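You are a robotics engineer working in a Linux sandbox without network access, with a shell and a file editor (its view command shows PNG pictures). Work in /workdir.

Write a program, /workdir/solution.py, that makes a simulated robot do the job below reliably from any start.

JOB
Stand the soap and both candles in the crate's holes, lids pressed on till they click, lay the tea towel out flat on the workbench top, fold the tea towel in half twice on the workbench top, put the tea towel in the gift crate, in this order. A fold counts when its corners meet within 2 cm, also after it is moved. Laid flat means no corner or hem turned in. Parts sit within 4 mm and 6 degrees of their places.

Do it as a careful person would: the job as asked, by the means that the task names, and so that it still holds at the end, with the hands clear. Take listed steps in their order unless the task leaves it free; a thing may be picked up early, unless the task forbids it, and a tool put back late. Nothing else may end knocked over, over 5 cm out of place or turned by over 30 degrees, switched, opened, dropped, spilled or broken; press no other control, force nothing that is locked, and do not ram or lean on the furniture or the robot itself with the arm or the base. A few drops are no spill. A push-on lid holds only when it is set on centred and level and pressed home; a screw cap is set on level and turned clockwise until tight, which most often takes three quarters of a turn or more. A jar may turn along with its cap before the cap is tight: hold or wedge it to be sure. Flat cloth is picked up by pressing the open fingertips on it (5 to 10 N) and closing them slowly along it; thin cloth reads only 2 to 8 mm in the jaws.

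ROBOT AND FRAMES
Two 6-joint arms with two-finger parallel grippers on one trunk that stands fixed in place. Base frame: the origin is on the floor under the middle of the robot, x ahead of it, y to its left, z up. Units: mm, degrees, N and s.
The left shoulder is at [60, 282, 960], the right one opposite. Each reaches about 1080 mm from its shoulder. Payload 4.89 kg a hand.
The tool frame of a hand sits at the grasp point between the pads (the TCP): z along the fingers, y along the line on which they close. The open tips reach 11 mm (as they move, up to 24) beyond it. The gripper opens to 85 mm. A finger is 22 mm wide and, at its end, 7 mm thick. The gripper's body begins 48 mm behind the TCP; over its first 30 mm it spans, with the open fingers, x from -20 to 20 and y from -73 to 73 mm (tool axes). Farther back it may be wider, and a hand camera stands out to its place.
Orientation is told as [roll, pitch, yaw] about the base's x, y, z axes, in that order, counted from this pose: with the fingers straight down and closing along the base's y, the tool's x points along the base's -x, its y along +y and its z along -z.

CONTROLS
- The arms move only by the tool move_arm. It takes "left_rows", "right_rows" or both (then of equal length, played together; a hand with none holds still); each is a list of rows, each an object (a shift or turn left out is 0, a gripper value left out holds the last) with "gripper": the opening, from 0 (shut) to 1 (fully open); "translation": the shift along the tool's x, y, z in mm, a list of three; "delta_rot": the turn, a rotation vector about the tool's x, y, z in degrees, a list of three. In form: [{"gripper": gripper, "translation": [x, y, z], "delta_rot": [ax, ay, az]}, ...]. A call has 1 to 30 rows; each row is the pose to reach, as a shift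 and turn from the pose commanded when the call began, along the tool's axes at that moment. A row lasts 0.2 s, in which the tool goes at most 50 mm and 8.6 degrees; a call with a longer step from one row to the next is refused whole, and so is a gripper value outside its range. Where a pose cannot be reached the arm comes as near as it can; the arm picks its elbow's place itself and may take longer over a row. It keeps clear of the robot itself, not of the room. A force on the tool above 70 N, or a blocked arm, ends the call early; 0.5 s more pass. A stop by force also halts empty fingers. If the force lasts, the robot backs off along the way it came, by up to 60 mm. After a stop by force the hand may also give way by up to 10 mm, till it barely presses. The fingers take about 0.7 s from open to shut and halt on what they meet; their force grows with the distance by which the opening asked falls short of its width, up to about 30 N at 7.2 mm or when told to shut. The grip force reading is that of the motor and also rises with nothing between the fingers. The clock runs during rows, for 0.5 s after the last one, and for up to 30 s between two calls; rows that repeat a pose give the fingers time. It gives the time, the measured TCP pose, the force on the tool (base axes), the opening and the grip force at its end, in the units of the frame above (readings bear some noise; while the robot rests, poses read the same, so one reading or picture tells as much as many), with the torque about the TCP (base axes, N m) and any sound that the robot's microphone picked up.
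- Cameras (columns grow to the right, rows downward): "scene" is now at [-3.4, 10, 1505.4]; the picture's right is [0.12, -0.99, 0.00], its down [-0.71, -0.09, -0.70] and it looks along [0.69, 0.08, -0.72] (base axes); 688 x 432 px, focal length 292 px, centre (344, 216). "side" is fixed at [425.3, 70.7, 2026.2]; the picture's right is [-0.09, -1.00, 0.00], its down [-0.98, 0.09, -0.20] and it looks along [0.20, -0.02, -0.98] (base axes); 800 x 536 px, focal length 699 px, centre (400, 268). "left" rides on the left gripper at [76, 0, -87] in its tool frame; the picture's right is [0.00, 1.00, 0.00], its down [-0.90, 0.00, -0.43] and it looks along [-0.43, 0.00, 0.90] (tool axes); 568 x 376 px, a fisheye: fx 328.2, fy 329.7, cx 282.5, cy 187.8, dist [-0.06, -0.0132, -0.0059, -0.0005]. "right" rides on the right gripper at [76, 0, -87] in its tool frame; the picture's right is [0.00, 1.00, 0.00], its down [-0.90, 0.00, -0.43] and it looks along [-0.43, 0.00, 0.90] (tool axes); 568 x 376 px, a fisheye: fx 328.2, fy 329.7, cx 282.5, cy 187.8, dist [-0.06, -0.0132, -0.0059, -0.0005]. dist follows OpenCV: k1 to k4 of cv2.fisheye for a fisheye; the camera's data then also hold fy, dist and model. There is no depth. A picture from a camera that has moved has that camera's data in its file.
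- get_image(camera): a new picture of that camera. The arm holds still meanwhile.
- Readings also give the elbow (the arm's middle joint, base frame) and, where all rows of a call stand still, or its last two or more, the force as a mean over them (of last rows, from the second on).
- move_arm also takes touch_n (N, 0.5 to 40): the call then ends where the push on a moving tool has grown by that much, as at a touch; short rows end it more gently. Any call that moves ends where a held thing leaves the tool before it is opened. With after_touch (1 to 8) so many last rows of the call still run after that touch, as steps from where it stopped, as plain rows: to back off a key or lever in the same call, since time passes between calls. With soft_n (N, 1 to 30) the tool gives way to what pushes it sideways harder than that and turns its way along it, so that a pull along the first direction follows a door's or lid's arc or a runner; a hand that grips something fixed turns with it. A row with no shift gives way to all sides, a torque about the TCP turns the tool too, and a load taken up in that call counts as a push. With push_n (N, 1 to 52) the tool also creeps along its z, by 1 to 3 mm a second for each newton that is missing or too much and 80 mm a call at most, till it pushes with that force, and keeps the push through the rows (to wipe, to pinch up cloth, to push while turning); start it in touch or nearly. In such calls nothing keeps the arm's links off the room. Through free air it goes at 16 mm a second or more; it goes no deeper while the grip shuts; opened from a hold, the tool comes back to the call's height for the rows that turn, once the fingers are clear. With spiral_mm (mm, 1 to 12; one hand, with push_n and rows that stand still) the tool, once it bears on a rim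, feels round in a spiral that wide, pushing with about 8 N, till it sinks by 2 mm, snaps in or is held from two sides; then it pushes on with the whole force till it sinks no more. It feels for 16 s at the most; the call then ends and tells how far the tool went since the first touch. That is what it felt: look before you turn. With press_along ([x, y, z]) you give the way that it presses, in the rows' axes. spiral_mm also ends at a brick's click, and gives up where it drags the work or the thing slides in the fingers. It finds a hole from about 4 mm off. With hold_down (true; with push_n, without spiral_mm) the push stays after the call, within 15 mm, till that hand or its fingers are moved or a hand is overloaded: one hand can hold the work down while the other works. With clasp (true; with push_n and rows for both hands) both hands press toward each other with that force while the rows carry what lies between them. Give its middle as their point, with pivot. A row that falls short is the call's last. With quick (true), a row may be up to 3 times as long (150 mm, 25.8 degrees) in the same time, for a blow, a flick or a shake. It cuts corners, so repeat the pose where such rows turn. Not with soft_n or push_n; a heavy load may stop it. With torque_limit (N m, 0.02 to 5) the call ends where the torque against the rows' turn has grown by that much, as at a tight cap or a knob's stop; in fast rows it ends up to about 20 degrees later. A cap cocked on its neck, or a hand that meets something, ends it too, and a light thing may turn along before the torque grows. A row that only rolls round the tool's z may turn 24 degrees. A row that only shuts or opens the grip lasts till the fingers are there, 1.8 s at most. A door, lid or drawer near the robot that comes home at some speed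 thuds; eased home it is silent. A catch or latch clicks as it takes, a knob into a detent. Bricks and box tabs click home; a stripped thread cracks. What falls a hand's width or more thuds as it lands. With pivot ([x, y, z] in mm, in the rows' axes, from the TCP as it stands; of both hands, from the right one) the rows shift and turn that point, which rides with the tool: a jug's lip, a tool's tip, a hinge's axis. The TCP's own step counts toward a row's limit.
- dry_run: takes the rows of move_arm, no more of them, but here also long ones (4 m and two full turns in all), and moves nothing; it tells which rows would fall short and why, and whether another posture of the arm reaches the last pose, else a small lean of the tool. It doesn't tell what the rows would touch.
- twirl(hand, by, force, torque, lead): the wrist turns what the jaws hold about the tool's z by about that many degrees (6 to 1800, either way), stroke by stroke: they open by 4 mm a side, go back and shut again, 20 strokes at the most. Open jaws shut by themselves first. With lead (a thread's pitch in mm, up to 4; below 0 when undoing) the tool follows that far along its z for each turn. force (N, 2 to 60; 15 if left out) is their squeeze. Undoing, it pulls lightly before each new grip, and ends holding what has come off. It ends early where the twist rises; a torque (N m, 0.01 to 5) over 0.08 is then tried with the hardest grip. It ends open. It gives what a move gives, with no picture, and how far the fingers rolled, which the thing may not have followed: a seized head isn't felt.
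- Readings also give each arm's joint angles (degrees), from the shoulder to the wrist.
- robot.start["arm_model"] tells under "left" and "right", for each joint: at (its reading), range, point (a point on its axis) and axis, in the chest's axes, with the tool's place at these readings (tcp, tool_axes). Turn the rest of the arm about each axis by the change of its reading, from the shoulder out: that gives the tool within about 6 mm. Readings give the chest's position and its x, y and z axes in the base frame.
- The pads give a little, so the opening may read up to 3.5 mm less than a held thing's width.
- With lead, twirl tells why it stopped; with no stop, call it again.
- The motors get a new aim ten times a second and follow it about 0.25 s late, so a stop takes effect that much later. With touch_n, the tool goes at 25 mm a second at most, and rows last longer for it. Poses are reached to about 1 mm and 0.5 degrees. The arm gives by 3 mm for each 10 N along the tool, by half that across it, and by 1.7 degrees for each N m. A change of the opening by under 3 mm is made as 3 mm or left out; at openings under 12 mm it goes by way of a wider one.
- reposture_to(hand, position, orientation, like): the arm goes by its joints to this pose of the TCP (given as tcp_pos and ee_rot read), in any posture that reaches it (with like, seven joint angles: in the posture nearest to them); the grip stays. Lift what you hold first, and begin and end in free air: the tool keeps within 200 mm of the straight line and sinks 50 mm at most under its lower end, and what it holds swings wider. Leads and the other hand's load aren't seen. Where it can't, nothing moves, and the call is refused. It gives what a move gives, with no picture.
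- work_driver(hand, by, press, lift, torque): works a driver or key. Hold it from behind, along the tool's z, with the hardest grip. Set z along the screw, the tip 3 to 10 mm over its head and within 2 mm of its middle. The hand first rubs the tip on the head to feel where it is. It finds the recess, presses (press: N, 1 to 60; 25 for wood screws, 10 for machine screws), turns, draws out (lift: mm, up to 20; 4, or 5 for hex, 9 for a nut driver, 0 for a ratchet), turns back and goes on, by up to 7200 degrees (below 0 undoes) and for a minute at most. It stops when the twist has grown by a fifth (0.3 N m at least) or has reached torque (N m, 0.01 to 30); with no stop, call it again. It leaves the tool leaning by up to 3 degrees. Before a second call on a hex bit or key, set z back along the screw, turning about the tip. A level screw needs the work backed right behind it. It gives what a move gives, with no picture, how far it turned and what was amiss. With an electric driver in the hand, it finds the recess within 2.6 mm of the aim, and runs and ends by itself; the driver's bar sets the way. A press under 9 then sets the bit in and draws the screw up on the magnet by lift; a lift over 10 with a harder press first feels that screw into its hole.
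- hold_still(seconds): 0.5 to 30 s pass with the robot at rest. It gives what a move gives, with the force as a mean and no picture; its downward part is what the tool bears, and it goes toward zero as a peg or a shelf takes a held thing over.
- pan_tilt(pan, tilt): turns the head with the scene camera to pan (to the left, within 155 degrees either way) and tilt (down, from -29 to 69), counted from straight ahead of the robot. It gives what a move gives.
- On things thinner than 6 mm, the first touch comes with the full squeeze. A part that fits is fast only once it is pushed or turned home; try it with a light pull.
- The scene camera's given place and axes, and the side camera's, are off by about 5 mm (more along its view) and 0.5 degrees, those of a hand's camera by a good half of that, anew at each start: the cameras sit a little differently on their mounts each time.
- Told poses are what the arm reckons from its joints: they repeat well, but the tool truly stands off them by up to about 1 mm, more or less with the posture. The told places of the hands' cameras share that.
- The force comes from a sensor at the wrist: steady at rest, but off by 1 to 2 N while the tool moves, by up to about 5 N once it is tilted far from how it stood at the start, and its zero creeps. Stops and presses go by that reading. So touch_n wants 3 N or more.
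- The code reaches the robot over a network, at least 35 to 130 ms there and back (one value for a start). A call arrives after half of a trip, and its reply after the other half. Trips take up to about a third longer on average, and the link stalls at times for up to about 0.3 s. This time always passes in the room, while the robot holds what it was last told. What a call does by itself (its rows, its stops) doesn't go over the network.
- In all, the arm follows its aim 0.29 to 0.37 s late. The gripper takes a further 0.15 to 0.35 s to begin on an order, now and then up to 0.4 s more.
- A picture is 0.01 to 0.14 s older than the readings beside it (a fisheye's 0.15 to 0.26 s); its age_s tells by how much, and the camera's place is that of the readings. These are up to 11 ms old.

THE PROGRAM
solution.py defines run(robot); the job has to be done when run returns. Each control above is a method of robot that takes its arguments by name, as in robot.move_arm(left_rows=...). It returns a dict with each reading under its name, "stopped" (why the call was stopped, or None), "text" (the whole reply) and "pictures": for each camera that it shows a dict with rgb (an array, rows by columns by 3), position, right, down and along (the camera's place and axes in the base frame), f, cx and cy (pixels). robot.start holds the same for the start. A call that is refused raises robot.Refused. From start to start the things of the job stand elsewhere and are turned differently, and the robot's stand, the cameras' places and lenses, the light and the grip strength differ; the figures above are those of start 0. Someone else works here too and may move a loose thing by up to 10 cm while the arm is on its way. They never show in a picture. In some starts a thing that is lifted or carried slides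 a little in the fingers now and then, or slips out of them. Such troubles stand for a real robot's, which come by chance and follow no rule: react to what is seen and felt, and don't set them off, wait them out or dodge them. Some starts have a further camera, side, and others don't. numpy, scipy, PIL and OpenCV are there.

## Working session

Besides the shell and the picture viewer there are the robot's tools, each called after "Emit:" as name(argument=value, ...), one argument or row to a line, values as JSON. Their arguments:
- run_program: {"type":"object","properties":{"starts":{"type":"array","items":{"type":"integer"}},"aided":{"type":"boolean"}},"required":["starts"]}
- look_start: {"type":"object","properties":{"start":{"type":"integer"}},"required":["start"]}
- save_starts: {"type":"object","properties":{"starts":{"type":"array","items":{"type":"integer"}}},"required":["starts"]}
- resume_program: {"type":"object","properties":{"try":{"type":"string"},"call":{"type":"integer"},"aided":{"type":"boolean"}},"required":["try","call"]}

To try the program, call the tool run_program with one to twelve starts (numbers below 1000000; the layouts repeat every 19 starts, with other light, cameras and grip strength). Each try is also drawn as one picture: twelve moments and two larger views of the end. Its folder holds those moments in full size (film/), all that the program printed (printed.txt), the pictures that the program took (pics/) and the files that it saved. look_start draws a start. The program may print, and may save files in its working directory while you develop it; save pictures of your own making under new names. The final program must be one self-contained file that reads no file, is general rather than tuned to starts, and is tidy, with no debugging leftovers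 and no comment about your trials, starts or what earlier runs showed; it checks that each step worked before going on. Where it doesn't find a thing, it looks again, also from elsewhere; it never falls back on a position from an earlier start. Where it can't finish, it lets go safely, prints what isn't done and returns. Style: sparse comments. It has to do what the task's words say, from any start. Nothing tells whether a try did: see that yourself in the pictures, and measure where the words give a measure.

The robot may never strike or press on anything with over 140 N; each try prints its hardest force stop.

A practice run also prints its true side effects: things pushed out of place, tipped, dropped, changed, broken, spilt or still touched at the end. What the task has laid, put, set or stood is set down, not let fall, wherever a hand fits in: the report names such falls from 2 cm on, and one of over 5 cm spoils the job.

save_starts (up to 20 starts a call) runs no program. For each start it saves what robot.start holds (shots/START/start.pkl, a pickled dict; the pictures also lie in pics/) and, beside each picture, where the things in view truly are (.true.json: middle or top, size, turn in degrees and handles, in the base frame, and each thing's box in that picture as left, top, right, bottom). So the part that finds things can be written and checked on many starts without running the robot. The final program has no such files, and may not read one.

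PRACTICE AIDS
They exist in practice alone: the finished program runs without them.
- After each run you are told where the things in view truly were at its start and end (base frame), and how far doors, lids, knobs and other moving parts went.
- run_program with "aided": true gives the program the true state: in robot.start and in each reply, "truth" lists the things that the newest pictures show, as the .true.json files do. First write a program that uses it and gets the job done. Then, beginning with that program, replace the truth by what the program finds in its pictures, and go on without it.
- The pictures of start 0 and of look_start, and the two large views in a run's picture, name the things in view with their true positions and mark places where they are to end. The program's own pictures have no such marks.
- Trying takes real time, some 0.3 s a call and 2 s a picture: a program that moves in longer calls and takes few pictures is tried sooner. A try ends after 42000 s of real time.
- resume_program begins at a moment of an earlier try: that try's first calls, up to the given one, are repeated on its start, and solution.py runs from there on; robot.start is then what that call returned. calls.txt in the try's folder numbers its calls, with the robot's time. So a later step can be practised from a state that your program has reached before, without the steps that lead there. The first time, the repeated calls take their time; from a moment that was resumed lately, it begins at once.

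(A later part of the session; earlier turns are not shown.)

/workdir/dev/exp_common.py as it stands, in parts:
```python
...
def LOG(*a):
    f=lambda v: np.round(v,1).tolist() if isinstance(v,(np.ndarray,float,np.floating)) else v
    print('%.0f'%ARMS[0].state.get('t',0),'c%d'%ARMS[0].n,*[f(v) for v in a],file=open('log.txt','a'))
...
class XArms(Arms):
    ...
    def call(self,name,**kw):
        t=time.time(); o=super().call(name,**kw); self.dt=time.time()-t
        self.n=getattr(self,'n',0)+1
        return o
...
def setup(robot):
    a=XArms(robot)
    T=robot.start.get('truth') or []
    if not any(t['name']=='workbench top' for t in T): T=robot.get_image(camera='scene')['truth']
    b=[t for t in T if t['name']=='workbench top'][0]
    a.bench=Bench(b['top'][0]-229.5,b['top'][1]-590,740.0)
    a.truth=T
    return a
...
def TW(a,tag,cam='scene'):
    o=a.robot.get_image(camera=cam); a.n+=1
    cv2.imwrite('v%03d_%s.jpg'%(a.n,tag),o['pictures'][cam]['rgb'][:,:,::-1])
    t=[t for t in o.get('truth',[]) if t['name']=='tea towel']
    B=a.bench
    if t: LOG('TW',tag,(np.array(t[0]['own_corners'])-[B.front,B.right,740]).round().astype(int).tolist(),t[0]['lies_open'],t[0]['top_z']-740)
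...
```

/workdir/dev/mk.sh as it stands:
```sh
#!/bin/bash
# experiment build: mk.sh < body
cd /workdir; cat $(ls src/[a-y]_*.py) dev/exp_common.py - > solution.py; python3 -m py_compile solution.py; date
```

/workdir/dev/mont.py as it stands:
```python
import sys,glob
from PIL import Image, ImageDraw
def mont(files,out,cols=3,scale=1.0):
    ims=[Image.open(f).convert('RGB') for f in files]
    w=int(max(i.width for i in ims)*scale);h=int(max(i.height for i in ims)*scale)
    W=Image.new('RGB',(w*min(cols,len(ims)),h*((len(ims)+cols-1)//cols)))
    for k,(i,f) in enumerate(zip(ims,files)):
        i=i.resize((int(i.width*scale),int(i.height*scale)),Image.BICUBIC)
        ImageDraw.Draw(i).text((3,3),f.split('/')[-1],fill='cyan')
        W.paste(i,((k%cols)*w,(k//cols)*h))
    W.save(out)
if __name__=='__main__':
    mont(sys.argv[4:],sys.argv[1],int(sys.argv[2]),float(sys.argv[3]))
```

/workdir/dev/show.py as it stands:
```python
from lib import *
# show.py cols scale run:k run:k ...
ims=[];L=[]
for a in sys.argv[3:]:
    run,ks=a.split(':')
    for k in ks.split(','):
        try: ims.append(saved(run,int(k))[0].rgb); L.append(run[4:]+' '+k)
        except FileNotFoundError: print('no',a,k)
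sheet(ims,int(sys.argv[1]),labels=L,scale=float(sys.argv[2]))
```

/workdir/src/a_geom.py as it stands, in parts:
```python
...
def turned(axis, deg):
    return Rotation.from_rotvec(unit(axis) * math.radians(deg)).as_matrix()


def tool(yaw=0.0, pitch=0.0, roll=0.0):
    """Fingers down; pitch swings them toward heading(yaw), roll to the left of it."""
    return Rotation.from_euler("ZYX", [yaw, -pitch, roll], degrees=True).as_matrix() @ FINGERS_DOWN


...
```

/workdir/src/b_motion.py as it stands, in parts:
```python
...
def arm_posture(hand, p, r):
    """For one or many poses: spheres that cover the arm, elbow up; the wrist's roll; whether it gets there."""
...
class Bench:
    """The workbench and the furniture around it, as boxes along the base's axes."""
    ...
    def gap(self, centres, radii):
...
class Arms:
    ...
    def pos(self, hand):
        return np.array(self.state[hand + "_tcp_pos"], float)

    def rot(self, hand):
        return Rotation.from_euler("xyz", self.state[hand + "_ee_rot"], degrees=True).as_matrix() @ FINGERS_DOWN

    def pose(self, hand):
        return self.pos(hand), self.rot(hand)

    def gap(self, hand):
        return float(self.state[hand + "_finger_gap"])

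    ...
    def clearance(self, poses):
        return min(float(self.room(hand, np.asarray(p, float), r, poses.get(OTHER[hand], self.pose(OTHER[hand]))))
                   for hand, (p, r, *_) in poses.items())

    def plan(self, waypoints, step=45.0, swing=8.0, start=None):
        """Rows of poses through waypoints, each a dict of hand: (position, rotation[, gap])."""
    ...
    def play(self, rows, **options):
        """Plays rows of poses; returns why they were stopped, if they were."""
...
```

```bash
cd /workdir; for s in 0 17 2 4 8 14 13 11; do echo == $s; grep -v "STATE\| room \| slid" runs/016_start$s/log.txt | cut -c1-200 | head -44; done
```

```text
== 0
59 c30 TW start [[168, 96, 1], [306, 138, 1], [192, 178, 32], [38, 106, 1]] 0.2 66.0
59 c30 [([107.0, 33.0], False), ([317.0, 136.0], True), ([277.0, 164.0], False), ([169.0, 191.0], False)]
64 c33 take right [317.4, 136.3] True 60 20 []
76 c35 pinched {'right': 8.2}
90 c39 TW hang [[152, 584, 127], [158, 484, 447], [248, 518, 503], [94, 566, 153]] 0.1 619.0
98 c42 TW trail [[152, 402, 1], [134, 38, 102], [220, 70, 129], [110, 392, 1]] 0.2 263.0
108 c46 take left [207.6, 378.2] True 0 0 []
118 c48 pinched {'left': 3.3}
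126 c51 span 382.7 True [[-1.0, -2.0, -0.0], [-1.0, 2.0, -0.0]] [2.6, 2.3]
129 c54 TW diag [[126, 502, 318], [144, 102, 197], [188, 118, 234], [78, 462, 181]] 0.2 374.0
129 c54 HELD {'right': (60, 20), 'left': (0, 0)} 382.7
129 c54 TROUBLE the hands are not on a long edge
129 c55 TW trouble [[126, 502, 318], [138, 102, 198], [186, 118, 234], [72, 460, 183]] 0.2 374.0
149 c64 TW start [[138, 512, 1], [120, 210, 1], [188, 172, 1], [64, 370, 1]] 0.3 48.0
149 c64 [([63.0, 369.0], True), ([166.0, 72.0], False), ([180.0, 530.0], False), ([142.0, 548.0], True)]
153 c67 take right [141.8, 548.2] True 0 0 []
153 c67 TROUBLE the towel is not where it was
153 c68 TW trouble [[138, 512, 1], [120, 210, 1], [188, 172, 1], [64, 370, 1]] 0.3 48.0
158 c72 TW start [[138, 512, 1], [120, 210, 1], [188, 172, 1], [64, 370, 1]] 0.3 48.0
158 c72 [([63.0, 370.0], True), ([167.0, 72.0], False), ([180.0, 529.0], False), ([142.0, 548.0], True)]
162 c75 take right [63.2, 369.7] True 0 0 [[1.0, -1.0]]
173 c77 pinched {'right': 6.9}
181 c80 TW hang [[110, 488, 305], [184, 550, 96], [150, 606, 171], [186, 506, 547]] 0.1 579.0
189 c83 TW trail [[150, 176, 1], [192, 410, 2], [190, 428, 9], [162, 68, 192]] 0.3 228.0
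198 c87 take left [226.1, 441.1] True 0 0 [[-2.0, -1.0]]
209 c89 pinched {'left': 6.3}
220 c92 span 436.2 True [[-1.0, -2.0, -0.0], [-1.0, 2.0, -1.0]] [4.0, 2.0]
223 c95 TW diag [[114, 204, 74], [142, 538, 344], [140, 548, 348], [152, 102, 298]] 0.2 356.0
223 c95 HELD {'right': (0, 0), 'left': (0, 0)} 436.2
227 c97 TW before [[318, 226, 46], [332, 554, 316], [332, 564, 322], [368, 128, 280]] 0.2 327.0
235 c100 TW down [[306, 234, 1], [48, 560, 14], [42, 566, 19], [50, 112, 1]] 0.5 40.0
243 c104 TW flat [[304, 234, 1], [36, 554, 22], [18, 548, 23], [70, 102, 10]] 0.6 46.0
249 c107 END 83077.0 [([70.0, 95.0], False), ([307.0, 231.0], True), ([16.0, 598.0], False)]
== 17
66 c31 TW start [[230, 67, 1], [356, 140, 1], [212, 156, 32], [112, 40, 1]] 0.2 74.0
66 c31 [([161.0, 58.0], False), ([212.0, 9.0], False), ([202.0, 162.0], False), ([110.0, 42.0], True)]
70 c34 take right [109.5, 41.6] True -30 40 [[-0.0, 1.0]]
83 c36 pinched {'right': 3.2}
93 c40 TW hang [[80, 498, 338], [168, 460, 76], [190, 552, 155], [128, 531, 604]] 0.1 604.0
100 c42 TW trail [[98, 229, 37], [110, 386, 2], [200, 365, 15], [144, 115, 260]] 0.2 260.0
110 c46 take left [209.0, 363.0] True 0 10 [[-2.0, 1.0]]
116 c48 pinched {'left': 5.0}
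122 c51 span 358.3 True [[0.0, -4.0, 1.0], [0.0, 4.0, -1.0]] [4.7, 3.2]
126 c54 TW diag [[114, 121, 100], [122, 453, 259], [128, 504, 363], [132, 113, 375]] 0.1 375.0
126 c54 HELD {'right': (-30, 40), 'left': (0, 10)} 358.3
126 c54 TROUBLE the hands are not on a long edge
126 c55 TW trouble [[112, 121, 101], [122, 454, 259], [128, 504, 363], [132, 113, 375]] 0.1 375.0
140 c63 TW start [[94, 210, 2], [44, 408, 19], [156, 205, 21], [142, 58, 1]] 0.2 62.0
140 c63 [([82.0, 68.0], False), ([136.0, 49.0], True), ([159.0, 199.0], False), ([202.0, 241.0], False), ([155.0, 389.0], False), ([29.0, 407.0], False)]
146 c66 take right [135.8, 49.4] True 0 -30 [[8.0, 6.0]]
148 c68 take right [143.6, 55.5] True 0 -30 [[0.0, -1.0]]
159 c70 pinched {'right': 3.2}
166 c73 TW hang [[162, 555, 310], [134, 655, 72], [150, 576, 157], [144, 524, 592]] 0.1 592.0
173 c75 TW trail [[138, 170, 1], [142, 530, 1], [136, 372, 1], [152, 108, 242]] 0.3 242.0
180 c79 take left [133.1, 544.0] False 0 0 []
192 c81 pinched {'left': 2.9}
206 c85 span 538.1 True [[0.0, -3.0, 1.0], [1.0, 3.0, -1.0]] [2.9, 3.2]
209 c88 TW diag [[108, 302, 129], [146, 680, 344], [128, 496, 136], [140, 111, 355]] 0.2 373.0
215 c90 TW laid [[90, 240, 9], [294, 613, 64], [130, 426, 3], [290, 53, 77]] 0.4 94.0
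224 c95 apex right [([-8.0, 50.0], True)]
226 c97 take right [91.5, 266.7] True 0 0 [[2.0, -2.0]]
233 c99 pinched {'right': 2.9}
241 c102 span 372.3 True [[0.0, -2.0, 1.0], [1.0, 3.0, -1.0]] [2.9, 2.9]
244 c104 HELD {'left': (0, 0), 'right': (0, 0)} 372.3
244 c104 TROUBLE the hands are not on a long edge
244 c105 TW trouble [[140, 120, 355], [144, 513, 344], [122, 487, 104], [156, 104, 68]] 0.1 374.0
263 c114 TW start [[148, 74, 20], [144, 299, 5], [138, 372, 1], [194, 103, 1]] 0.2 71.0
263 c114 [([149.0, 64.0], False), ([167.0, 110.0], False), ([191.0, 101.0], False), ([183.0, 373.0], False), ([136.0, 374.0], True), ([113.0, 329.0], False), ([54.0, 159.0], False)]
266 c117 take right [135.9, 373.9] True 0 0 []
272 c119 pinched {'right': 2.5}
281 c123 TW hang [[234, 542, 74], [240, 494, 370], [188, 506, 527], [96, 516, 117]] 0.1 582.0
288 c125 TW trail [[204, 518, 25], [144, 113, 2], [174, 80, 169], [150, 364, 1]] 0.3 233.0
297 c129 take left [191.8, 535.0] False 0 0 [[1.0, -3.0]]
308 c131 pinched {'left': 8.3}
322 c135 span 523.6 True [[0.0, -4.0, 1.0], [1.0, 4.0, -1.0]] [3.6, 2.5]
325 c138 TW diag [[146, 644, 368], [132, 255, 158], [156, 115, 275], [140, 527, 125]] 0.1 368.0
331 c140 TW laid [[298, 592, 89], [144, 205, 4], [260, 57, 1], [108, 486, 3]] 0.4 89.0
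341 c145 apex right [([54.0, -1.0], True)]
== 2
58 c30 TW start [[206, 145, 1], [343, 175, 1], [219, 229, 37], [62, 157, 1]] 0.2 67.0
58 c30 [([109.0, 93.0], False), ([308.0, 88.0], False), ([230.0, 236.0], False)]
63 c33 take right [229.8, 235.8] False 0 0 []
69 c35 pinched {'right': 8.4}
80 c39 TW hang [[152, 542, 505], [161, 540, 394], [159, 500, 607], [198, 487, 401]] 0.1 607.0
86 c41 TW trail [[150, 113, 152], [149, 98, 42], [160, 82, 258], [183, 53, 48]] 0.1 258.0
99 c48 TW start [[107, 113, 15], [152, 96, 3], [147, 56, 66], [174, 43, 1]] 0.1 66.0
99 c48 [([171.0, 780.0], False), ([238.0, 780.0], False), ([255.0, 864.0], False), ([178.0, 863.0], False)]
105 c51 take right [247.1, 866.0] False 15 0 []
105 c51 TROUBLE the towel is not where it was
105 c52 TW trouble [[107, 113, 15], [152, 96, 3], [147, 56, 66], [174, 43, 1]] 0.1 66.0
111 c56 TW start [[107, 113, 15], [152, 96, 3], [147, 56, 66], [174, 43, 1]] 0.1 66.0
111 c56 [([171.0, 780.0], False), ([237.0, 780.0], False), ([253.0, 864.0], False), ([177.0, 862.0], False)]
116 c59 take right [247.5, 865.0] False 15 0 []
116 c59 TROUBLE the towel is not where it was
116 c60 TW trouble [[107, 113, 15], [152, 96, 3], [147, 56, 66], [174, 43, 1]] 0.1 66.0
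122 c63 END 7029.0 [([170.0, 779.0], False), ([235.0, 779.0], False), ([254.0, 864.0], False), ([178.0, 863.0], False)]
== 4
36 c18 TW start [[240, 121, 1], [382, 159, 1], [268, 203, 29], [116, 129, 1]] 0.2 72.0
36 c18 [([186.0, 66.0], False), ([187.0, 185.0], False), ([116.0, 132.0], True)]
41 c21 take right [116.4, 131.7] True 0 40 [[-1.0, 1.0]]
48 c23 pinched {'right': 2.4}
59 c27 TW hang [[118, 538, 313], [106, 487, 84], [222, 566, 177], [162, 491, 598]] 0.1 598.0
67 c30 TW trail [[100, 244, 21], [102, 432, 2], [210, 373, 1], [156, 73, 253]] 0.3 255.0
75 c34 take left [99.3, 431.6] False 0 0 [[1.0, 0.0]]
77 c36 take left [100.5, 431.9] True 0 0 [[-0.0, 0.0]]
88 c38 pinched {'left': 7.3}
103 c42 span 487.4 True [[0.0, -5.0, 0.0], [0.0, 4.0, -0.0]] [1.8, 2.4]
106 c45 TW diag [[198, 263, 166], [142, 631, 286], [126, 425, 71], [138, 74, 346]] 0.2 356.0
106 c45 HELD {'right': (0, 40), 'left': (0, 0)} 487.4
110 c47 TW before [[378, 239, 140], [366, 606, 269], [328, 401, 43], [340, 56, 328]] 0.2 333.0
120 c50 TW down [[230, 237, 1], [78, 617, 1], [300, 409, 1], [6, 68, 1]] 0.5 30.0
127 c54 TW flat [[228, 241, 1], [54, 623, 1], [300, 415, 1], [18, 73, 1]] 0.6 28.0
133 c57 END 88325.0 [([229.0, 239.0], True), ([301.0, 416.0], True), ([55.0, 622.0], True)]
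== 8
66 c31 TW start [[213, 128, 1], [301, 246, 1], [174, 206, 28], [98, 54, 1]] 0.2 68.0
66 c31 [([94.0, 52.0], True), ([180.0, 34.0], False), ([213.0, 62.0], False), ([312.0, 244.0], True), ([253.0, 249.0], False), ([147.0, 190.0], False)]
70 c34 take right [94.0, 52.3] True 15 -40 [[2.0, -0.0]]
77 c36 pinched {'right': 2.1}
86 c39 TW hang [[90, 488, 300], [113, 490, 86], [200, 532, 129], [161, 506, 570]] 0.1 579.0
93 c41 TW trail [[138, 184, 1], [94, 416, 1], [190, 420, 1], [153, 86, 219]] 0.4 229.0
102 c45 take left [253.5, 418.1] True 0 0 [[-2.0, -1.0]]
108 c47 pinched {'left': 2.3}
118 c50 span 430.2 True [[0.0, -3.0, -1.0], [-1.0, 3.0, 0.0]] [2.3, 2.1]
121 c53 TW diag [[110, 154, 57], [86, 538, 160], [118, 560, 287], [142, 106, 329]] 0.1 353.0
121 c53 HELD {'right': (15, -40), 'left': (0, 0)} 430.2
125 c55 TW before [[299, 182, 27], [287, 556, 122], [332, 588, 258], [345, 134, 306]] 0.1 328.0
134 c58 TW down [[298, 210, 1], [115, 524, 1], [63, 582, 1], [46, 134, 0]] 0.6 32.0
140 c62 TW flat [[286, 210, 1], [111, 526, 1], [36, 580, 1], [51, 180, 1]] 0.5 39.0
146 c65 END 82725.0 [([33.0, 178.0], False), ([283.0, 207.0], True), ([149.0, 581.0], False)]
== 14
61 c30 TW start [[258, 97, 1], [349, 205, 1], [233, 191, 23], [128, 45, 1]] 0.2 69.0
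61 c30 [([237.0, 18.0], False), ([217.0, 60.0], False), ([208.0, 39.0], False), ([197.0, 65.0], False), ([245.0, 76.0], False), ([239.0, 42.0], False), ([204.0, 170.0], False), ([129.0, 46.0], True)]
66 c33 take right [128.6, 46.2] True 45 -40 [[2.0, 2.0]]
77 c35 pinched {'right': 7.1}
86 c39 TW hang [[156, 506, 344], [146, 589, 86], [103, 556, 157], [166, 507, 584]] 0.1 597.0
95 c42 TW trail [[152, 110, 2], [166, 506, 1], [89, 410, 2], [147, 86, 214]] 0.3 233.0
103 c46 take left [167.5, 508.7] True 0 0 [[-1.0, -2.0]]
109 c48 pinched {'left': 2.3}
124 c52 span 533.5 True [[-1.0, -2.0, 0.0], [1.0, 2.0, -1.0]] [2.1, 2.3]
127 c55 TW diag [[95, 276, 140], [148, 668, 357], [127, 484, 102], [137, 101, 323]] 0.2 357.0
130 c56 TROUBLE stopped in row 14 (right hand): the arm was blocked; the commanded pose is now the measured one
130 c57 TW trouble [[-2, 216, 86], [42, 608, 304], [27, 425, 48], [33, 48, 263]] 0.2 304.0
149 c66 TW start [[-86, 769, -739], [-53, 459, -715], [87, 681, -737], [134, 540, -736]] 0.3 -687.0
149 c66 [([254.0, 774.0], False), ([270.0, 909.0], False)]
150 c67 no pose [673.8, 483.0] [0.1, -1.0]
150 c67 no pose [665.3, 481.0] [0.3, -0.9]
155 c69 take right [227.0, 836.0] False 60 40 []
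155 c69 TROUBLE the towel is not where it was
155 c70 TW trouble [[-86, 769, -739], [-53, 459, -715], [87, 681, -737], [134, 540, -736]] 0.3 -687.0
161 c74 TW start [[-86, 769, -739], [-53, 459, -715], [87, 681, -737], [134, 540, -736]] 0.3 -687.0
161 c74 [([253.0, 773.0], False), ([270.0, 909.0], False)]
162 c75 no pose [683.4, 483.0] [-0.2, -1.0]
162 c75 no pose [665.8, 481.4] [0.3, -0.9]
167 c77 take right [228.0, 840.5] False 60 40 []
167 c77 TROUBLE the towel is not where it was
167 c78 TW trouble [[-86, 769, -739], [-53, 459, -715], [87, 681, -737], [134, 540, -736]] 0.3 -687.0
172 c81 END 21507.0 [([131.0, 483.0], False), ([144.0, 439.0], False), ([192.0, 318.0], False), ([206.0, 320.0], False), ([220.0, 325.0], False), ([229.0, 341.0], False), ([224.0, 376.0], False), ([26
== 13
89 c45 TW start [[152, 179, 1], [297, 224, 1], [165, 260, 37], [12, 179, 1]] 0.2 66.0
89 c45 [([126.0, 123.0], False), ([263.0, 253.0], False), ([156.0, 266.0], False), ([102.0, 173.0], False)]
94 c48 take right [173.8, 267.0] False 0 0 []
100 c50 pinched {'right': 9.2}
112 c54 TW hang [[139, 542, 527], [158, 436, 347], [121, 479, 602], [219, 474, 434]] 0.1 608.0
120 c57 TW trail [[144, 121, 172], [106, 27, 1], [132, 75, 268], [197, 25, 74]] 0.1 268.0
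133 c64 TW start [[140, 114, 1], [72, 31, 1], [167, 34, 53], [215, 35, 1]] 0.2 53.0
133 c64 [([42.0, 39.0], False), ([64.0, 9.0], False), ([228.0, 23.0], False), ([250.0, 60.0], False), ([223.0, 146.0], False), ([20.0, 75.0], True)]
138 c67 take right [20.4, 74.6] True 0 20 []
150 c69 pinched {'right': 6.8}
162 c73 TW hang [[196, 540, 279], [200, 478, 518], [125, 600, 522], [143, 554, 232]] 0.1 609.0
170 c76 TW trail [[213, 229, 11], [150, 48, 147], [199, 139, 158], [121, 288, 1]] 0.2 256.0
178 c80 take left [117.5, 287.0] False 0 20 []
185 c82 pinched {'left': 2.5}
192 c85 span 359.6 True [[0.0, -0.0, -1.0], [-1.0, 1.0, -1.0]] [2.5, 3.5]
196 c88 TW diag [[150, 346, 108], [151, 111, 252], [168, 118, 296], [155, 504, 362]] 0.2 374.0
196 c88 HELD {'right': (0, 20), 'left': (0, 20)} 359.6
196 c88 TROUBLE the hands are not on a long edge
196 c89 TW trouble [[150, 346, 108], [152, 111, 252], [168, 118, 296], [155, 504, 362]] 0.2 374.0
215 c98 TW start [[110, 347, 2], [157, 104, 1], [209, 129, 1], [163, 507, 6]] 0.2 59.0
215 c98 [([125.0, 61.0], False), ([170.0, 57.0], False), ([200.0, 419.0], False), ([171.0, 505.0], False)]
221 c101 take right [165.0, 508.0] False 0 0 []
227 c103 pinched {'right': 2.5}
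239 c107 TW hang [[214, 527, 319], [147, 575, 78], [86, 487, 183], [132, 488, 590]] 0.1 603.0
247 c110 TW trail [[129, 127, 1], [160, 469, 1], [78, 393, 1], [138, 79, 249]] 0.3 258.0
259 c116 END 60288.0 [([112.0, 37.0], False), ([259.0, 437.0], True), ([161.0, 470.0], True), ([78.0, 392.0], True)]
== 11
60 c30 TW start [[237, 54, 1], [362, 126, 1], [218, 136, 35], [103, 28, 1]] 0.2 65.0
60 c30 [([156.0, 41.0], False), ([233.0, 47.0], False), ([330.0, 35.0], False), ([218.0, 136.0], False), ([142.0, 84.0], False), ([103.0, 28.0], True)]
62 c31 no pose [571.2, -350.3] [1.0, 0.0]
62 c31 no pose [782.3, -238.5] [-0.1, -1.0]
62 c31 no pose [571.2, -350.3] [1.0, 0.0]
62 c31 no pose [571.2, -350.3] [1.0, 0.0]
62 c31 no pose [846.0, -258.9] [-0.8, -0.6]
62 c31 no pose [571.2, -350.3] [1.0, 0.0]
62 c31 TROUBLE the towel cannot be reached
62 c32 TW trouble [[237, 54, 1], [362, 126, 1], [218, 136, 35], [103, 28, 1]] 0.2 65.0
67 c36 TW start [[237, 54, 1], [362, 126, 1], [218, 136, 35], [103, 28, 1]] 0.2 65.0
67 c36 [([155.0, 43.0], False), ([234.0, 46.0], False), ([236.0, 51.0], False), ([330.0, 78.0], False), ([377.0, 119.0], True), ([322.0, 145.0], False), ([218.0, 136.0], False), ([143.0, 84.0], False)
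68 c37 no pose [844.5, -260.0] [-0.8, -0.5]
68 c37 no pose [570.8, -348.9] [1.0, 0.0]
68 c37 no pose [789.5, -232.9] [-0.2, -1.0]
68 c37 no pose [570.8, -348.9] [1.0, 0.0]
68 c37 no pose [570.8, -348.9] [1.0, 0.0]
68 c37 no pose [844.5, -260.0] [-0.8, -0.5]
68 c37 no pose [570.8, -348.9] [1.0, 0.0]
68 c37 TROUBLE the towel cannot be reached
68 c38 TW trouble [[237, 54, 1], [362, 126, 1], [218, 136, 35], [103, 28, 1]] 0.2 65.0
73 c42 TW start [[237, 54, 1], [362, 126, 1], [218, 136, 35], [103, 28, 1]] 0.2 65.0
73 c42 [([156.0, 43.0], False), ([325.0, 74.0], False), ([377.0, 117.0], True), ([323.0, 146.0], False), ([217.0, 136.0], False), ([143.0, 84.0], False), ([103.0, 30.0], True)]
74 c43 no pose [844.7, -261.0] [-0.9, -0.5]
74 c43 no pose [570.8, -348.9] [1.0, 0.0]
74 c43 no pose [789.7, -232.6] [-0.2, -1.0]
74 c43 no pose [570.8, -348.9] [1.0, 0.0]
74 c43 no pose [570.8, -348.9] [1.0, 0.0]
74 c43 no pose [844.7, -261.0] [-0.9, -0.5]
74 c43 no pose [570.8, -348.9] [1.0, 0.0]
74 c43 TROUBLE the towel cannot be reached
74 c44 TW trouble [[237, 54, 1], [362, 126, 1], [218, 136, 35], [103, 28, 1]] 0.2 65.0
79 c47 END 22631.0 [([158.0, 43.0], False), ([234.0, 48.0], False), ([331.0, 79.0], False), ([377.0, 118.0], True), ([323.0, 145.0], False), ([217.0, 136.0], False), ([143.0, 84.0], False), ([102.0, 3
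```

```bash
cd /workdir && rm -f viz/m.png; python3 dev/show.py 4 0.7 016_start8:45 016_start4:32,36 016_start17:44,46,79,95,97 016_start0:29,33,67,75 016_start2:29,47 016_start13:44 016_start14:33 && python3 dev/mont.py viz/n.png 3 0.75 runs/016_start8/v039_hang.jpg runs/016_start8/v041_trail.jpg runs/016_start8/v053_diag.jpg runs/016_start17/v088_diag.jpg runs/016_start17/v090_laid.jpg runs/016_start17/v105_trouble.jpg runs/016_start14/v055_diag.jpg runs/016_start14/v057_trouble.jpg runs/016_start4/v045_diag.jpg
```

```text
(no output)
```

View /workdir/viz/m.png

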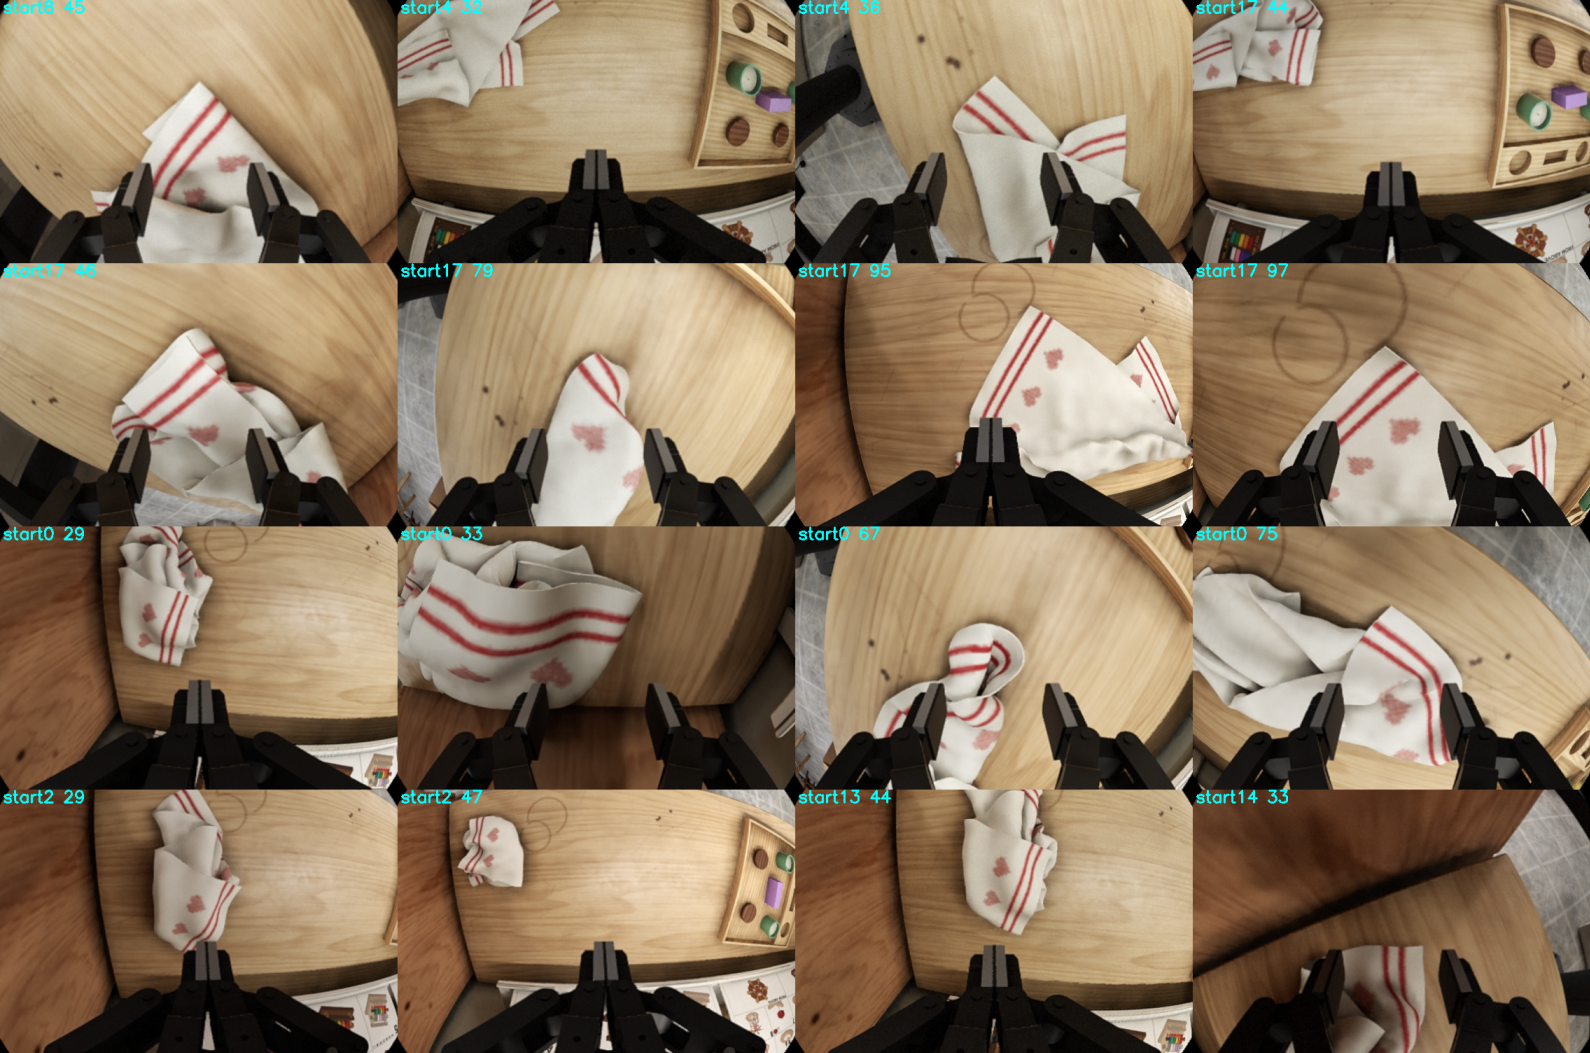

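View /workdir/viz/n.png

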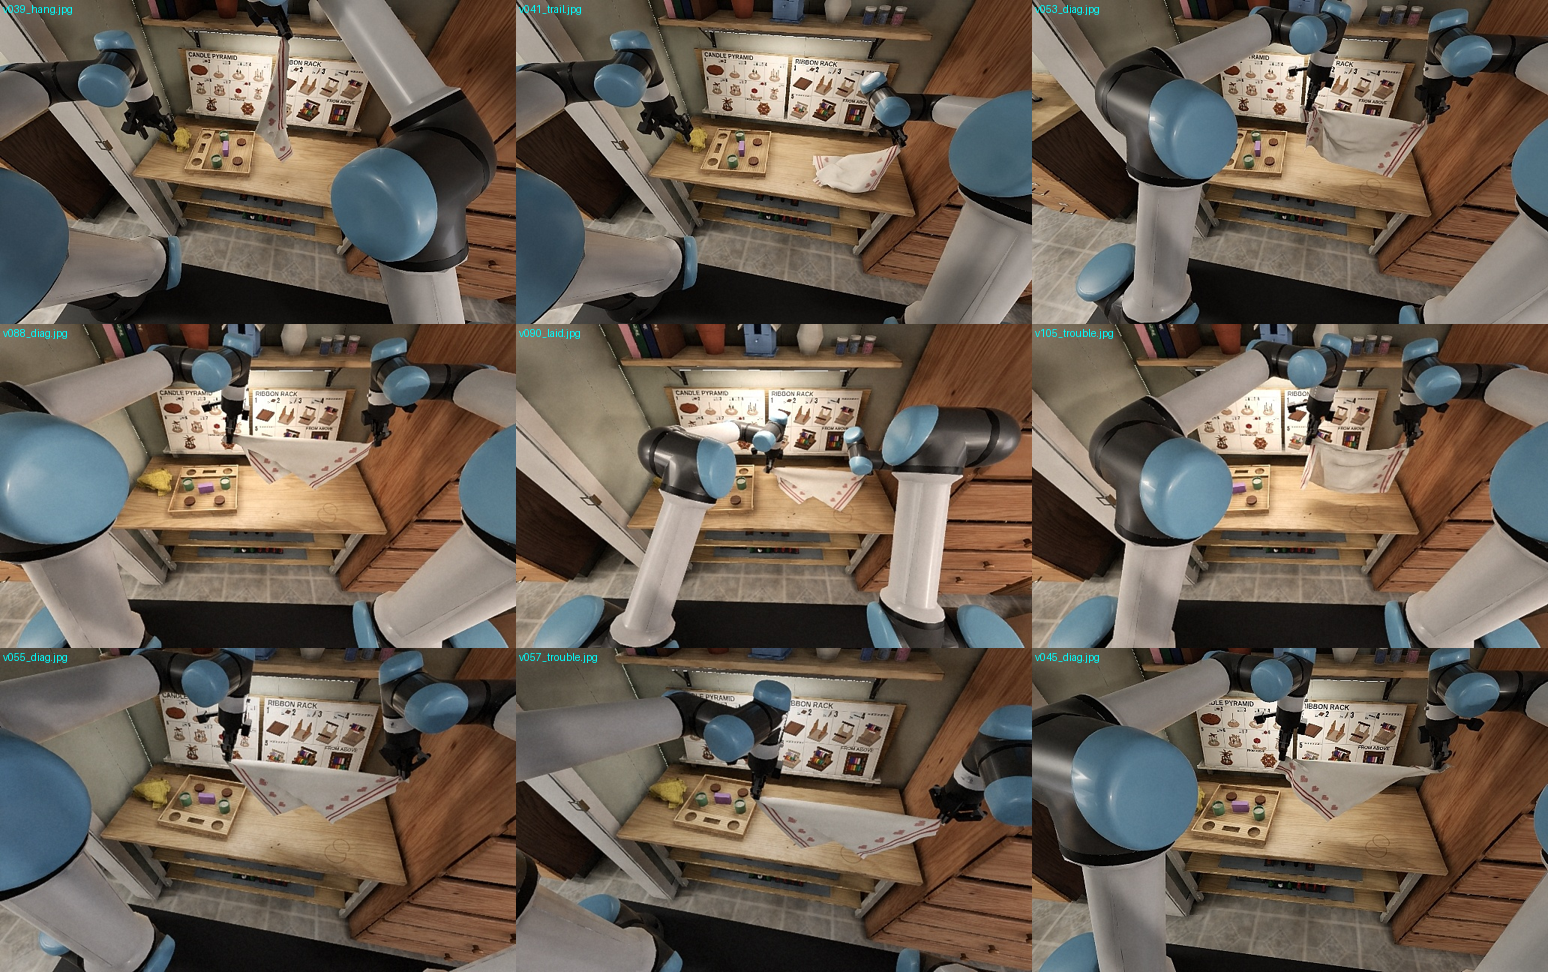

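```bash
cd /workdir && grep STATE runs/016_start14/log.txt | cut -c1-120; bash dev/mk.sh <<'E'
@guarded
def run(robot):
    a=XArms(robot); a.bench=B=Bench(418.5,-430,740.)
    s=robot.start
    LOG(s['text'][:900])
    p,r=a.pose('right'); c,rad,spin,ok=arm_posture('right',p,r)
    LOG('pose',p-[B.front,B.right,0],r[:,2]*100,r[:,0]*100,float(spin),bool(ok),a.clearance({'right':(p,r)}))
    for k in (12,26,27,32,37,42,43,47,48,55,56,59): LOG(k,c[k]-[B.front,B.right,0],rad[k],float(B.gap(c[k:k+1],rad[k:k+1])))
    LOG(s['arm_model']['right'] if 'arm_model' in s else '')
    a.call('pan_tilt',pan=-40,tilt=45); TW(a,'blocked')
    TW(a,'blockedside','side')
E
```

```text
58 c27 STATE {'bench': (420.0, -428.0), 'crate': [643.3, 375.2, 86.1], 'mounts': {'left': [0.83, 3.35, 6.06, 0.09, 0.07,
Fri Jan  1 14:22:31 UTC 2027
```

Emit:
resume_program(
  try="runs/016_start14",
  call=56,
  aided=true,
)

```text
start 14: the program ran to its end; ended at 132 s after 3 calls; force stops 0; side effects: gift towel is still touched; picture: runs/017_start14/film.png
truly, at the start (base frame, mm): green potted candle middle [626.0, 171.0, 770.0], turned 86.0 degrees; green potted candle middle [638.0, 354.0, 770.0], turned 86.0 degrees; purple soap bar middle [659.0, 261.0, 770.0], turned 94.0 degrees; wooden candle lid middle [724.0, 186.0, 756.0], turned 86.0 degrees; wooden candle lid middle [734.0, 326.0, 756.0], turned 86.0 degrees; tea towel middle [684.0, -299.0, 765.0], its own corners [[678.0, -331.0, 741.0], [769.0, -223.0, 741.0], [653.0, -237.0, 763.0], [548.0, -383.0, 741.0]], 18% lying open; workbench top top [648.0, 160.0, 740.0], turned -90.0 degrees; gift crate top [679.0, 259.0, 746.0], turned 86.0 degrees; ribbon rack leaflet middle [851.0, -60.0, 991.0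], turned -90.0 degrees; gift crate middle [644.0, 262.0, 756.0], turned 86.0 degrees; candle pyramid leaflet middle [851.0, 380.0, 991.0], turned -90.0 degrees
truly, at the end (base frame, mm): green potted candle middle [625.0, 283.0, 770.0], turned 86.0 degrees; green potted candle middle [638.0, 466.0, 770.0], turned 86.0 degrees; purple soap bar middle [658.0, 373.0, 770.0], turned 94.0 degrees; wooden candle lid middle [723.0, 298.0, 756.0], turned 86.0 degrees; wooden candle lid middle [733.0, 438.0, 756.0], turned 86.0 degrees; tea towel middle [439.0, -110.0, 968.0], its own corners [[414.0, -212.0, 826.0], [462.0, 180.0, 1044.0], [439.0, -3.0, 788.0], [453.0, -380.0, 1004.0]], 16% lying open; workbench top top [648.0, 160.0, 740.0], turned -90.0 degrees; gift crate top [678.0, 371.0, 746.0], turned 86.0 degrees; paint bottle middle [472.0, -586.0, 739.0], turned -163.0 degrees; gift crate middle [643.0, 374.0, 756.0], turned 86.0 degrees
```

```bash
cd /workdir; cat runs/017_start14/log.txt | cut -c1-1100; rm -f viz/m.png; python3 dev/mont.py viz/m.png 2 1.0 runs/017_start14/v*.jpg
```

```text
130 c0 t: 130.5
left_tcp_pos: [452.9, 150.1, 1045.8]
left_ee_rot: [0.3, 10.1, -90.1]
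left_wrist_force: [-1.0, -1.6, 0.0]
left_wrist_torque: [-0.01, -0.11, -0.01]
left_finger_gap: 2.1
left_grip_force: 24.4
left_joint angles: [23.0, 0.4, 0.0, 103.6, 100.2, 99.4, -66.8]
left_elbow: [60.1, 411.8, 1385.0]
right_tcp_pos: [450.5, -361.9, 1045.8]
right_ee_rot: [1.6, 12.9, 134.5]
right_wrist_force: [0.2, 1.7, -0.2]
right_wrist_torque: [-0.04, 0.02, -0.02]
right_finger_gap: 2.3
right_grip_force: 22.4
right_joint angles: [-5.3, -18.0, 0.0, 122.5, 113.4, 99.5, -140.4]
right_elbow: [-70.0, -400.8, 1364.2]
left joints allow a turn about the tool's z of: [100.0, -240.0]
right joints allow a turn about the tool's z of: [310.0, -30.0]
the right forearm leant on something, up to 21 N
chest position: [-0.2, -0.1, 960.1]
chest axes: [[1.0, -0.0001, 0.0001], [0.0001, 1.0, 0.0], [-0.0001, 0.0, 1.0]]
head pan, tilt: 
130 c0 pose [32.0, 68.1, 1045.8] [13.7, -17.9, -97.4] [68.3, -69.5, 22.3] -140.5 True 21.3
130 c0 12 [-489.5, 29.4, 1363.9] 65.0 374.4
130 c0 26 [-111.3, -5.8, 1266.1] 45.0 26.2
130 c0 27 [-113.3, -26.7, 1266.1] 50.0 21.3
130 c0 32 [-99.4, 120.6, 1266.1] 50.0 103.8
130 c0 37 [-1.0, 111.4, 1281.6] 48.0 85.4
130 c0 42 [14.3, 91.3, 1172.5] 46.0 67.3
130 c0 43 [48.1, 112.4, 1134.4] 32.0 102.4
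130 c0 47 [-9.3, 56.7, 1136.5] 32.0 46.7
130 c0 48 [60.8, 115.4, 1104.8] 21.0 116.4
130 c0 55 [-13.8, 43.0, 1107.6] 21.0 44.0
130 c0 56 [44.6, 59.6, 1160.0] 25.0 56.6
130 c0 59 [75.7, 27.6, 1162.0] 25.0 24.6
130 c0 {'at': [9.14, 20.48, 0.0, 82.04, 102.47, 89.99, 9.19], 'range': [[-170.0, 170.0], [-95.0, 112.0], [0.0, 0.0], [2.0, 164.0], [-66.0, 273.0], [-170.0, 170.0], [-175.0, 175.0]], 'point': [[60.0, -420.0, 0.0], [38.1, -283.8, 0.0], [38.1, -283.8, 0.0], [205.7, -389.5, 398.1], [583.5, -328.7, 313.2], [563.3, -203.3, 313.2], [662.0, -187.4, 213.1]], 'axis': [[0.0, 0.0, 1.0], [-0.1589, 0.9873, 0.0], [0.0, 0.0, 0.0], [-0.1589, 0.9873, 0.0], [0.1589, -0.9873, 0.0], [-0.9873, -0.1589, 0.0008], [-0.0008, 0.0, -1.0]], 'slides': [False, False, False, False, False, False, False], 'tcp': [661.9, -187.4, 71.1], 'tool_axes': [[-1.0, 0.0009, 0.0008], [0.0009, 1.0, 0.0], [-0.0008, 0.0, -1.0]]}
132 c2 TW blocked [[-4, 218, 86], [44, 610, 304], [22, 427, 48], [34, 50, 264]] 0.2 304.0
132 c3 TW blockedside [[-4, 218, 86], [44, 610, 304], [20, 427, 48], [34, 50, 264]] 0.2 304.0
```

View /workdir/viz/m.png

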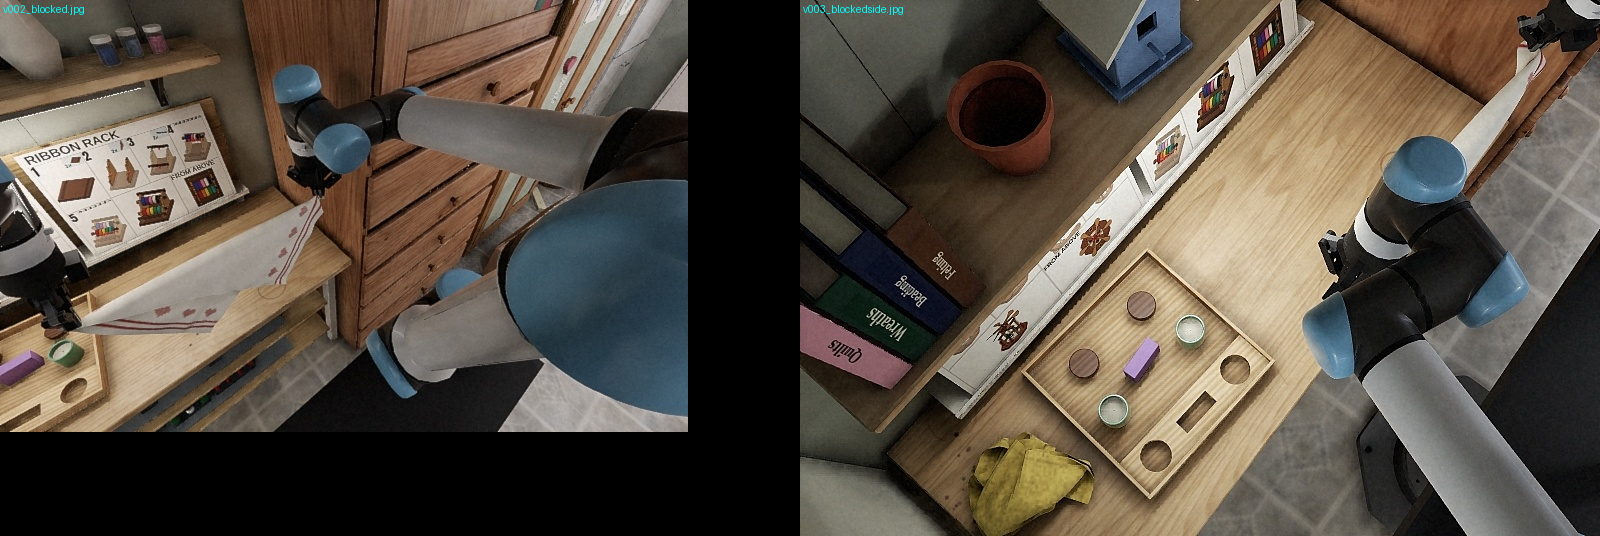

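```bash
cd /workdir && bash dev/mk.sh <<'E'
@guarded
def run(robot):
    a=setup(robot); B=a.bench; f,r0=B.front,B.right
    def go(tip,R,**o):
        return a.play(a.plan([{'right':(np.array(tip,float)+[f,r0,0]-24*R[:,2],R,0.0)}],o.pop('step',40)),**o)
    def tipnow(): return a.pos('right')+24*a.rot('right')[:,2]-[f,r0,0]
    R=tool(0,45)
    go([-130,300,1100],R); go([-130,-30,1100],R)
    for y,z in ((-30,1100),(-42,1100),(-55,1100),(-80,1100),(-80,1250),(-55,1250),(-42,1250),(-42,950),(-55,950),(-55,800),(-160,1050),(-55,1400),(-30,1400)):
        go([-130,y,z],R)
        s=go([10,y,z],R,step=5,touch_n=3.5)
        LOG('front',y,z,'x=',tipnow()[0]+7.8,str(s)[:60])
        go([-130,y,z],R)
    R=turned([1,0,0],-50)@tool(0,0)
    LOG(R[:,2])
    go([-130,200,1100],tool(0,20)); go([60,200,1100],R)
    for x,z in ((60,1100),(60,850),(250,850),(250,1100),(60,1300),(-10,1100)):
        go([x,50,z],R)
        s=go([x,-70,z],R,step=5,touch_n=3.5)
        LOG('side',x,z,'y=',tipnow()[1]-4.5,str(s)[:60])
        go([x,50,z],R)
    go([-60,250,1100],tool())
    R=tool(0,50)
    for y,z in ((330,850),(330,835),(330,900),(60,850),(330,1000),(330,1100),(330,1265),(330,1290)):
        go([200,y,z],R)
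        s=go([450,y,z],R,step=5,touch_n=3.5) if z not in(900,1000,1100) else 'skip'
        LOG('back',y,z,'x=',tipnow()[0]+7,str(s)[:60])
        go([200,y,z],R)
E
```

```text
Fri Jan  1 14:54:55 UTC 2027
```

Emit:
run_program(
  starts=[0],
  aided=true,
)

```text
start 0: the program ran to its end; ended at 196 s after 86 calls; force stops 0; side effects: none; picture: runs/018_start0/film.png
truly, at the start (base frame, mm): green potted candle middle [751.0, 101.0, 770.0], turned 78.0 degrees; green potted candle middle [788.0, 281.0, 770.0], turned 78.0 degrees; purple soap bar middle [796.0, 186.0, 770.0], turned 86.0 degrees; wooden candle lid middle [850.0, 103.0, 756.0], turned 78.0 degrees; wooden candle lid middle [879.0, 240.0, 756.0], turned 78.0 degrees; tea towel middle [767.0, -413.0, 762.0], its own corners [[737.0, -435.0, 741.0], [875.0, -393.0, 741.0], [761.0, -353.0, 772.0], [607.0, -426.0, 741.0]], 18% lying open; workbench top top [798.0, 60.0, 740.0], turned -90.0 degrees; gift crate top [815.0, 182.0, 746.0], turned 78.0 degrees; gift crate middle [781.0, 189.0, 756.0], turned 78.0 degrees; candle pyramid leaflet middle [1001.0, 280.0, 991.0], turned -90.0 degrees; yellow baby t-shirt middle [828.0, 550.0, 763.0], its own corners (two of the hem, then the upper outer ends) [[884.0, 501.0, 775.0], [732.0, 500.0, 742.0], [814.0, 646.0, 741.0], [903.0, 518.0, 767.0]], the middle of its top edge [895.0, 505.0, 742.0], 25% lying open
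truly, at the end (base frame, mm): green potted candle middle [751.0, 101.0, 770.0], turned 78.0 degrees; green potted candle middle [788.0, 281.0, 770.0], turned 78.0 degrees; purple soap bar middle [796.0, 186.0, 770.0], turned 86.0 degrees; wooden candle lid middle [850.0, 103.0, 756.0], turned 78.0 degrees; wooden candle lid middle [879.0, 240.0, 756.0], turned 78.0 degrees; tea towel middle [767.0, -413.0, 762.0], its own corners [[737.0, -435.0, 741.0], [875.0, -393.0, 741.0], [761.0, -353.0, 772.0], [607.0, -426.0, 741.0]], 18% lying open; workbench top top [798.0, 60.0, 740.0], turned -90.0 degrees; gift crate top [815.0, 182.0, 746.0], turned 78.0 degrees; gift crate middle [781.0, 189.0, 756.0], turned 78.0 degrees; candle pyramid leaflet middle [1001.0, 280.0, 991.0], turned -90.0 degrees; ribbon rack leaflet middle [1001.0, -160.0, 991.0], turned -90.0 degrees; yellow baby t-shirt middle [828.0, 550.0, 763.0], its own corners (two of the hem, then the upper outer ends) [[884.0, 501.0, 775.0], [732.0, 500.0, 742.0], [814.0, 646.0, 741.0], [903.0, 518.0, 767.0]], the middle of its top edge [895.0, 505.0, 742.0], 25% lying open
truly, parts that move: sixth pine drawer slides from 0 (shut) to 328 (open) mm: -0 at the start, -0 to -0 on the way, -0 at the end; fifth pine drawer slides from 0 (shut) to 328 (open) mm: 0 at the start, 0 to 0 on the way, 0 at the end
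```

```bash
cd /workdir && cat runs/018_start0/log.txt | cut -c1-150
```

```text
13 c5 front -30 1100 x= -11.5 stopped in row 7 (right hand): the force on the tool changed
19 c8 front -42 1100 x= -49.9 stopped in row 17 (right hand): the force on the tool change
25 c11 front -55 1100 x= -50.0 stopped in row 17 (right hand): the force on the tool change
30 c14 front -80 1100 x= -49.9 stopped in row 17 (right hand): the force on the tool change
37 c17 front -80 1250 x= -39.8 stopped in row 19 (right hand): the force on the tool change
44 c20 front -55 1250 x= -39.8 stopped in row 19 (right hand): the force on the tool change
50 c23 front -42 1250 x= -38.2 stopped in row 20 (right hand): the force on the tool change
58 c26 front -42 950 x= -50.2 stopped in row 17 (right hand): the force on the tool change
64 c29 front -55 950 x= -50.0 stopped in row 17 (right hand): the force on the tool change
70 c32 front -55 800 x= -50.1 stopped in row 20 (right hand): the force on the tool change
78 c35 front -160 1050 x= -50.0 stopped in row 17 (right hand): the force on the tool change
85 c38 front -55 1400 x= -49.9 stopped in row 16 (right hand): the force on the tool change
91 c41 front -30 1400 x= -49.7 stopped in row 17 (right hand): the force on the tool change
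92 c42 [0.0, -0.8, -0.6]
103 c46 side 60 1100 y= -32.1 stopped in row 18 (right hand): the force on the tool change
111 c49 side 60 850 y= -31.8 stopped in row 18 (right hand): the force on the tool change
118 c52 side 250 850 y= -31.8 stopped in row 18 (right hand): the force on the tool change
125 c55 side 250 1100 y= -32.0 stopped in row 18 (right hand): the force on the tool change
133 c58 side 60 1300 y= -31.9 stopped in row 18 (right hand): the force on the tool change
140 c61 side -10 1100 y= -32.0 stopped in row 18 (right hand): the force on the tool change
155 c66 back 330 850 x= 394.4 stopped in row 11 (right hand): the force on the tool change
166 c70 back 330 835 x= 386.6 stopped in row 8 (right hand): the force on the tool changed
169 c72 back 330 900 x= 206.9 skip
175 c75 back 60 850 x= 194.7 stopped in row 5 (right hand): the arm was blocked (forearm 
177 c77 back 330 1000 x= 204.4 skip
181 c79 back 330 1100 x= 207.4 skip
188 c82 back 330 1265 x= 296.4 stopped in row 21 (right hand): the force on the tool change
194 c85 back 330 1290 x= 291.2 stopped in row 19 (right hand): the force on the tool change
```

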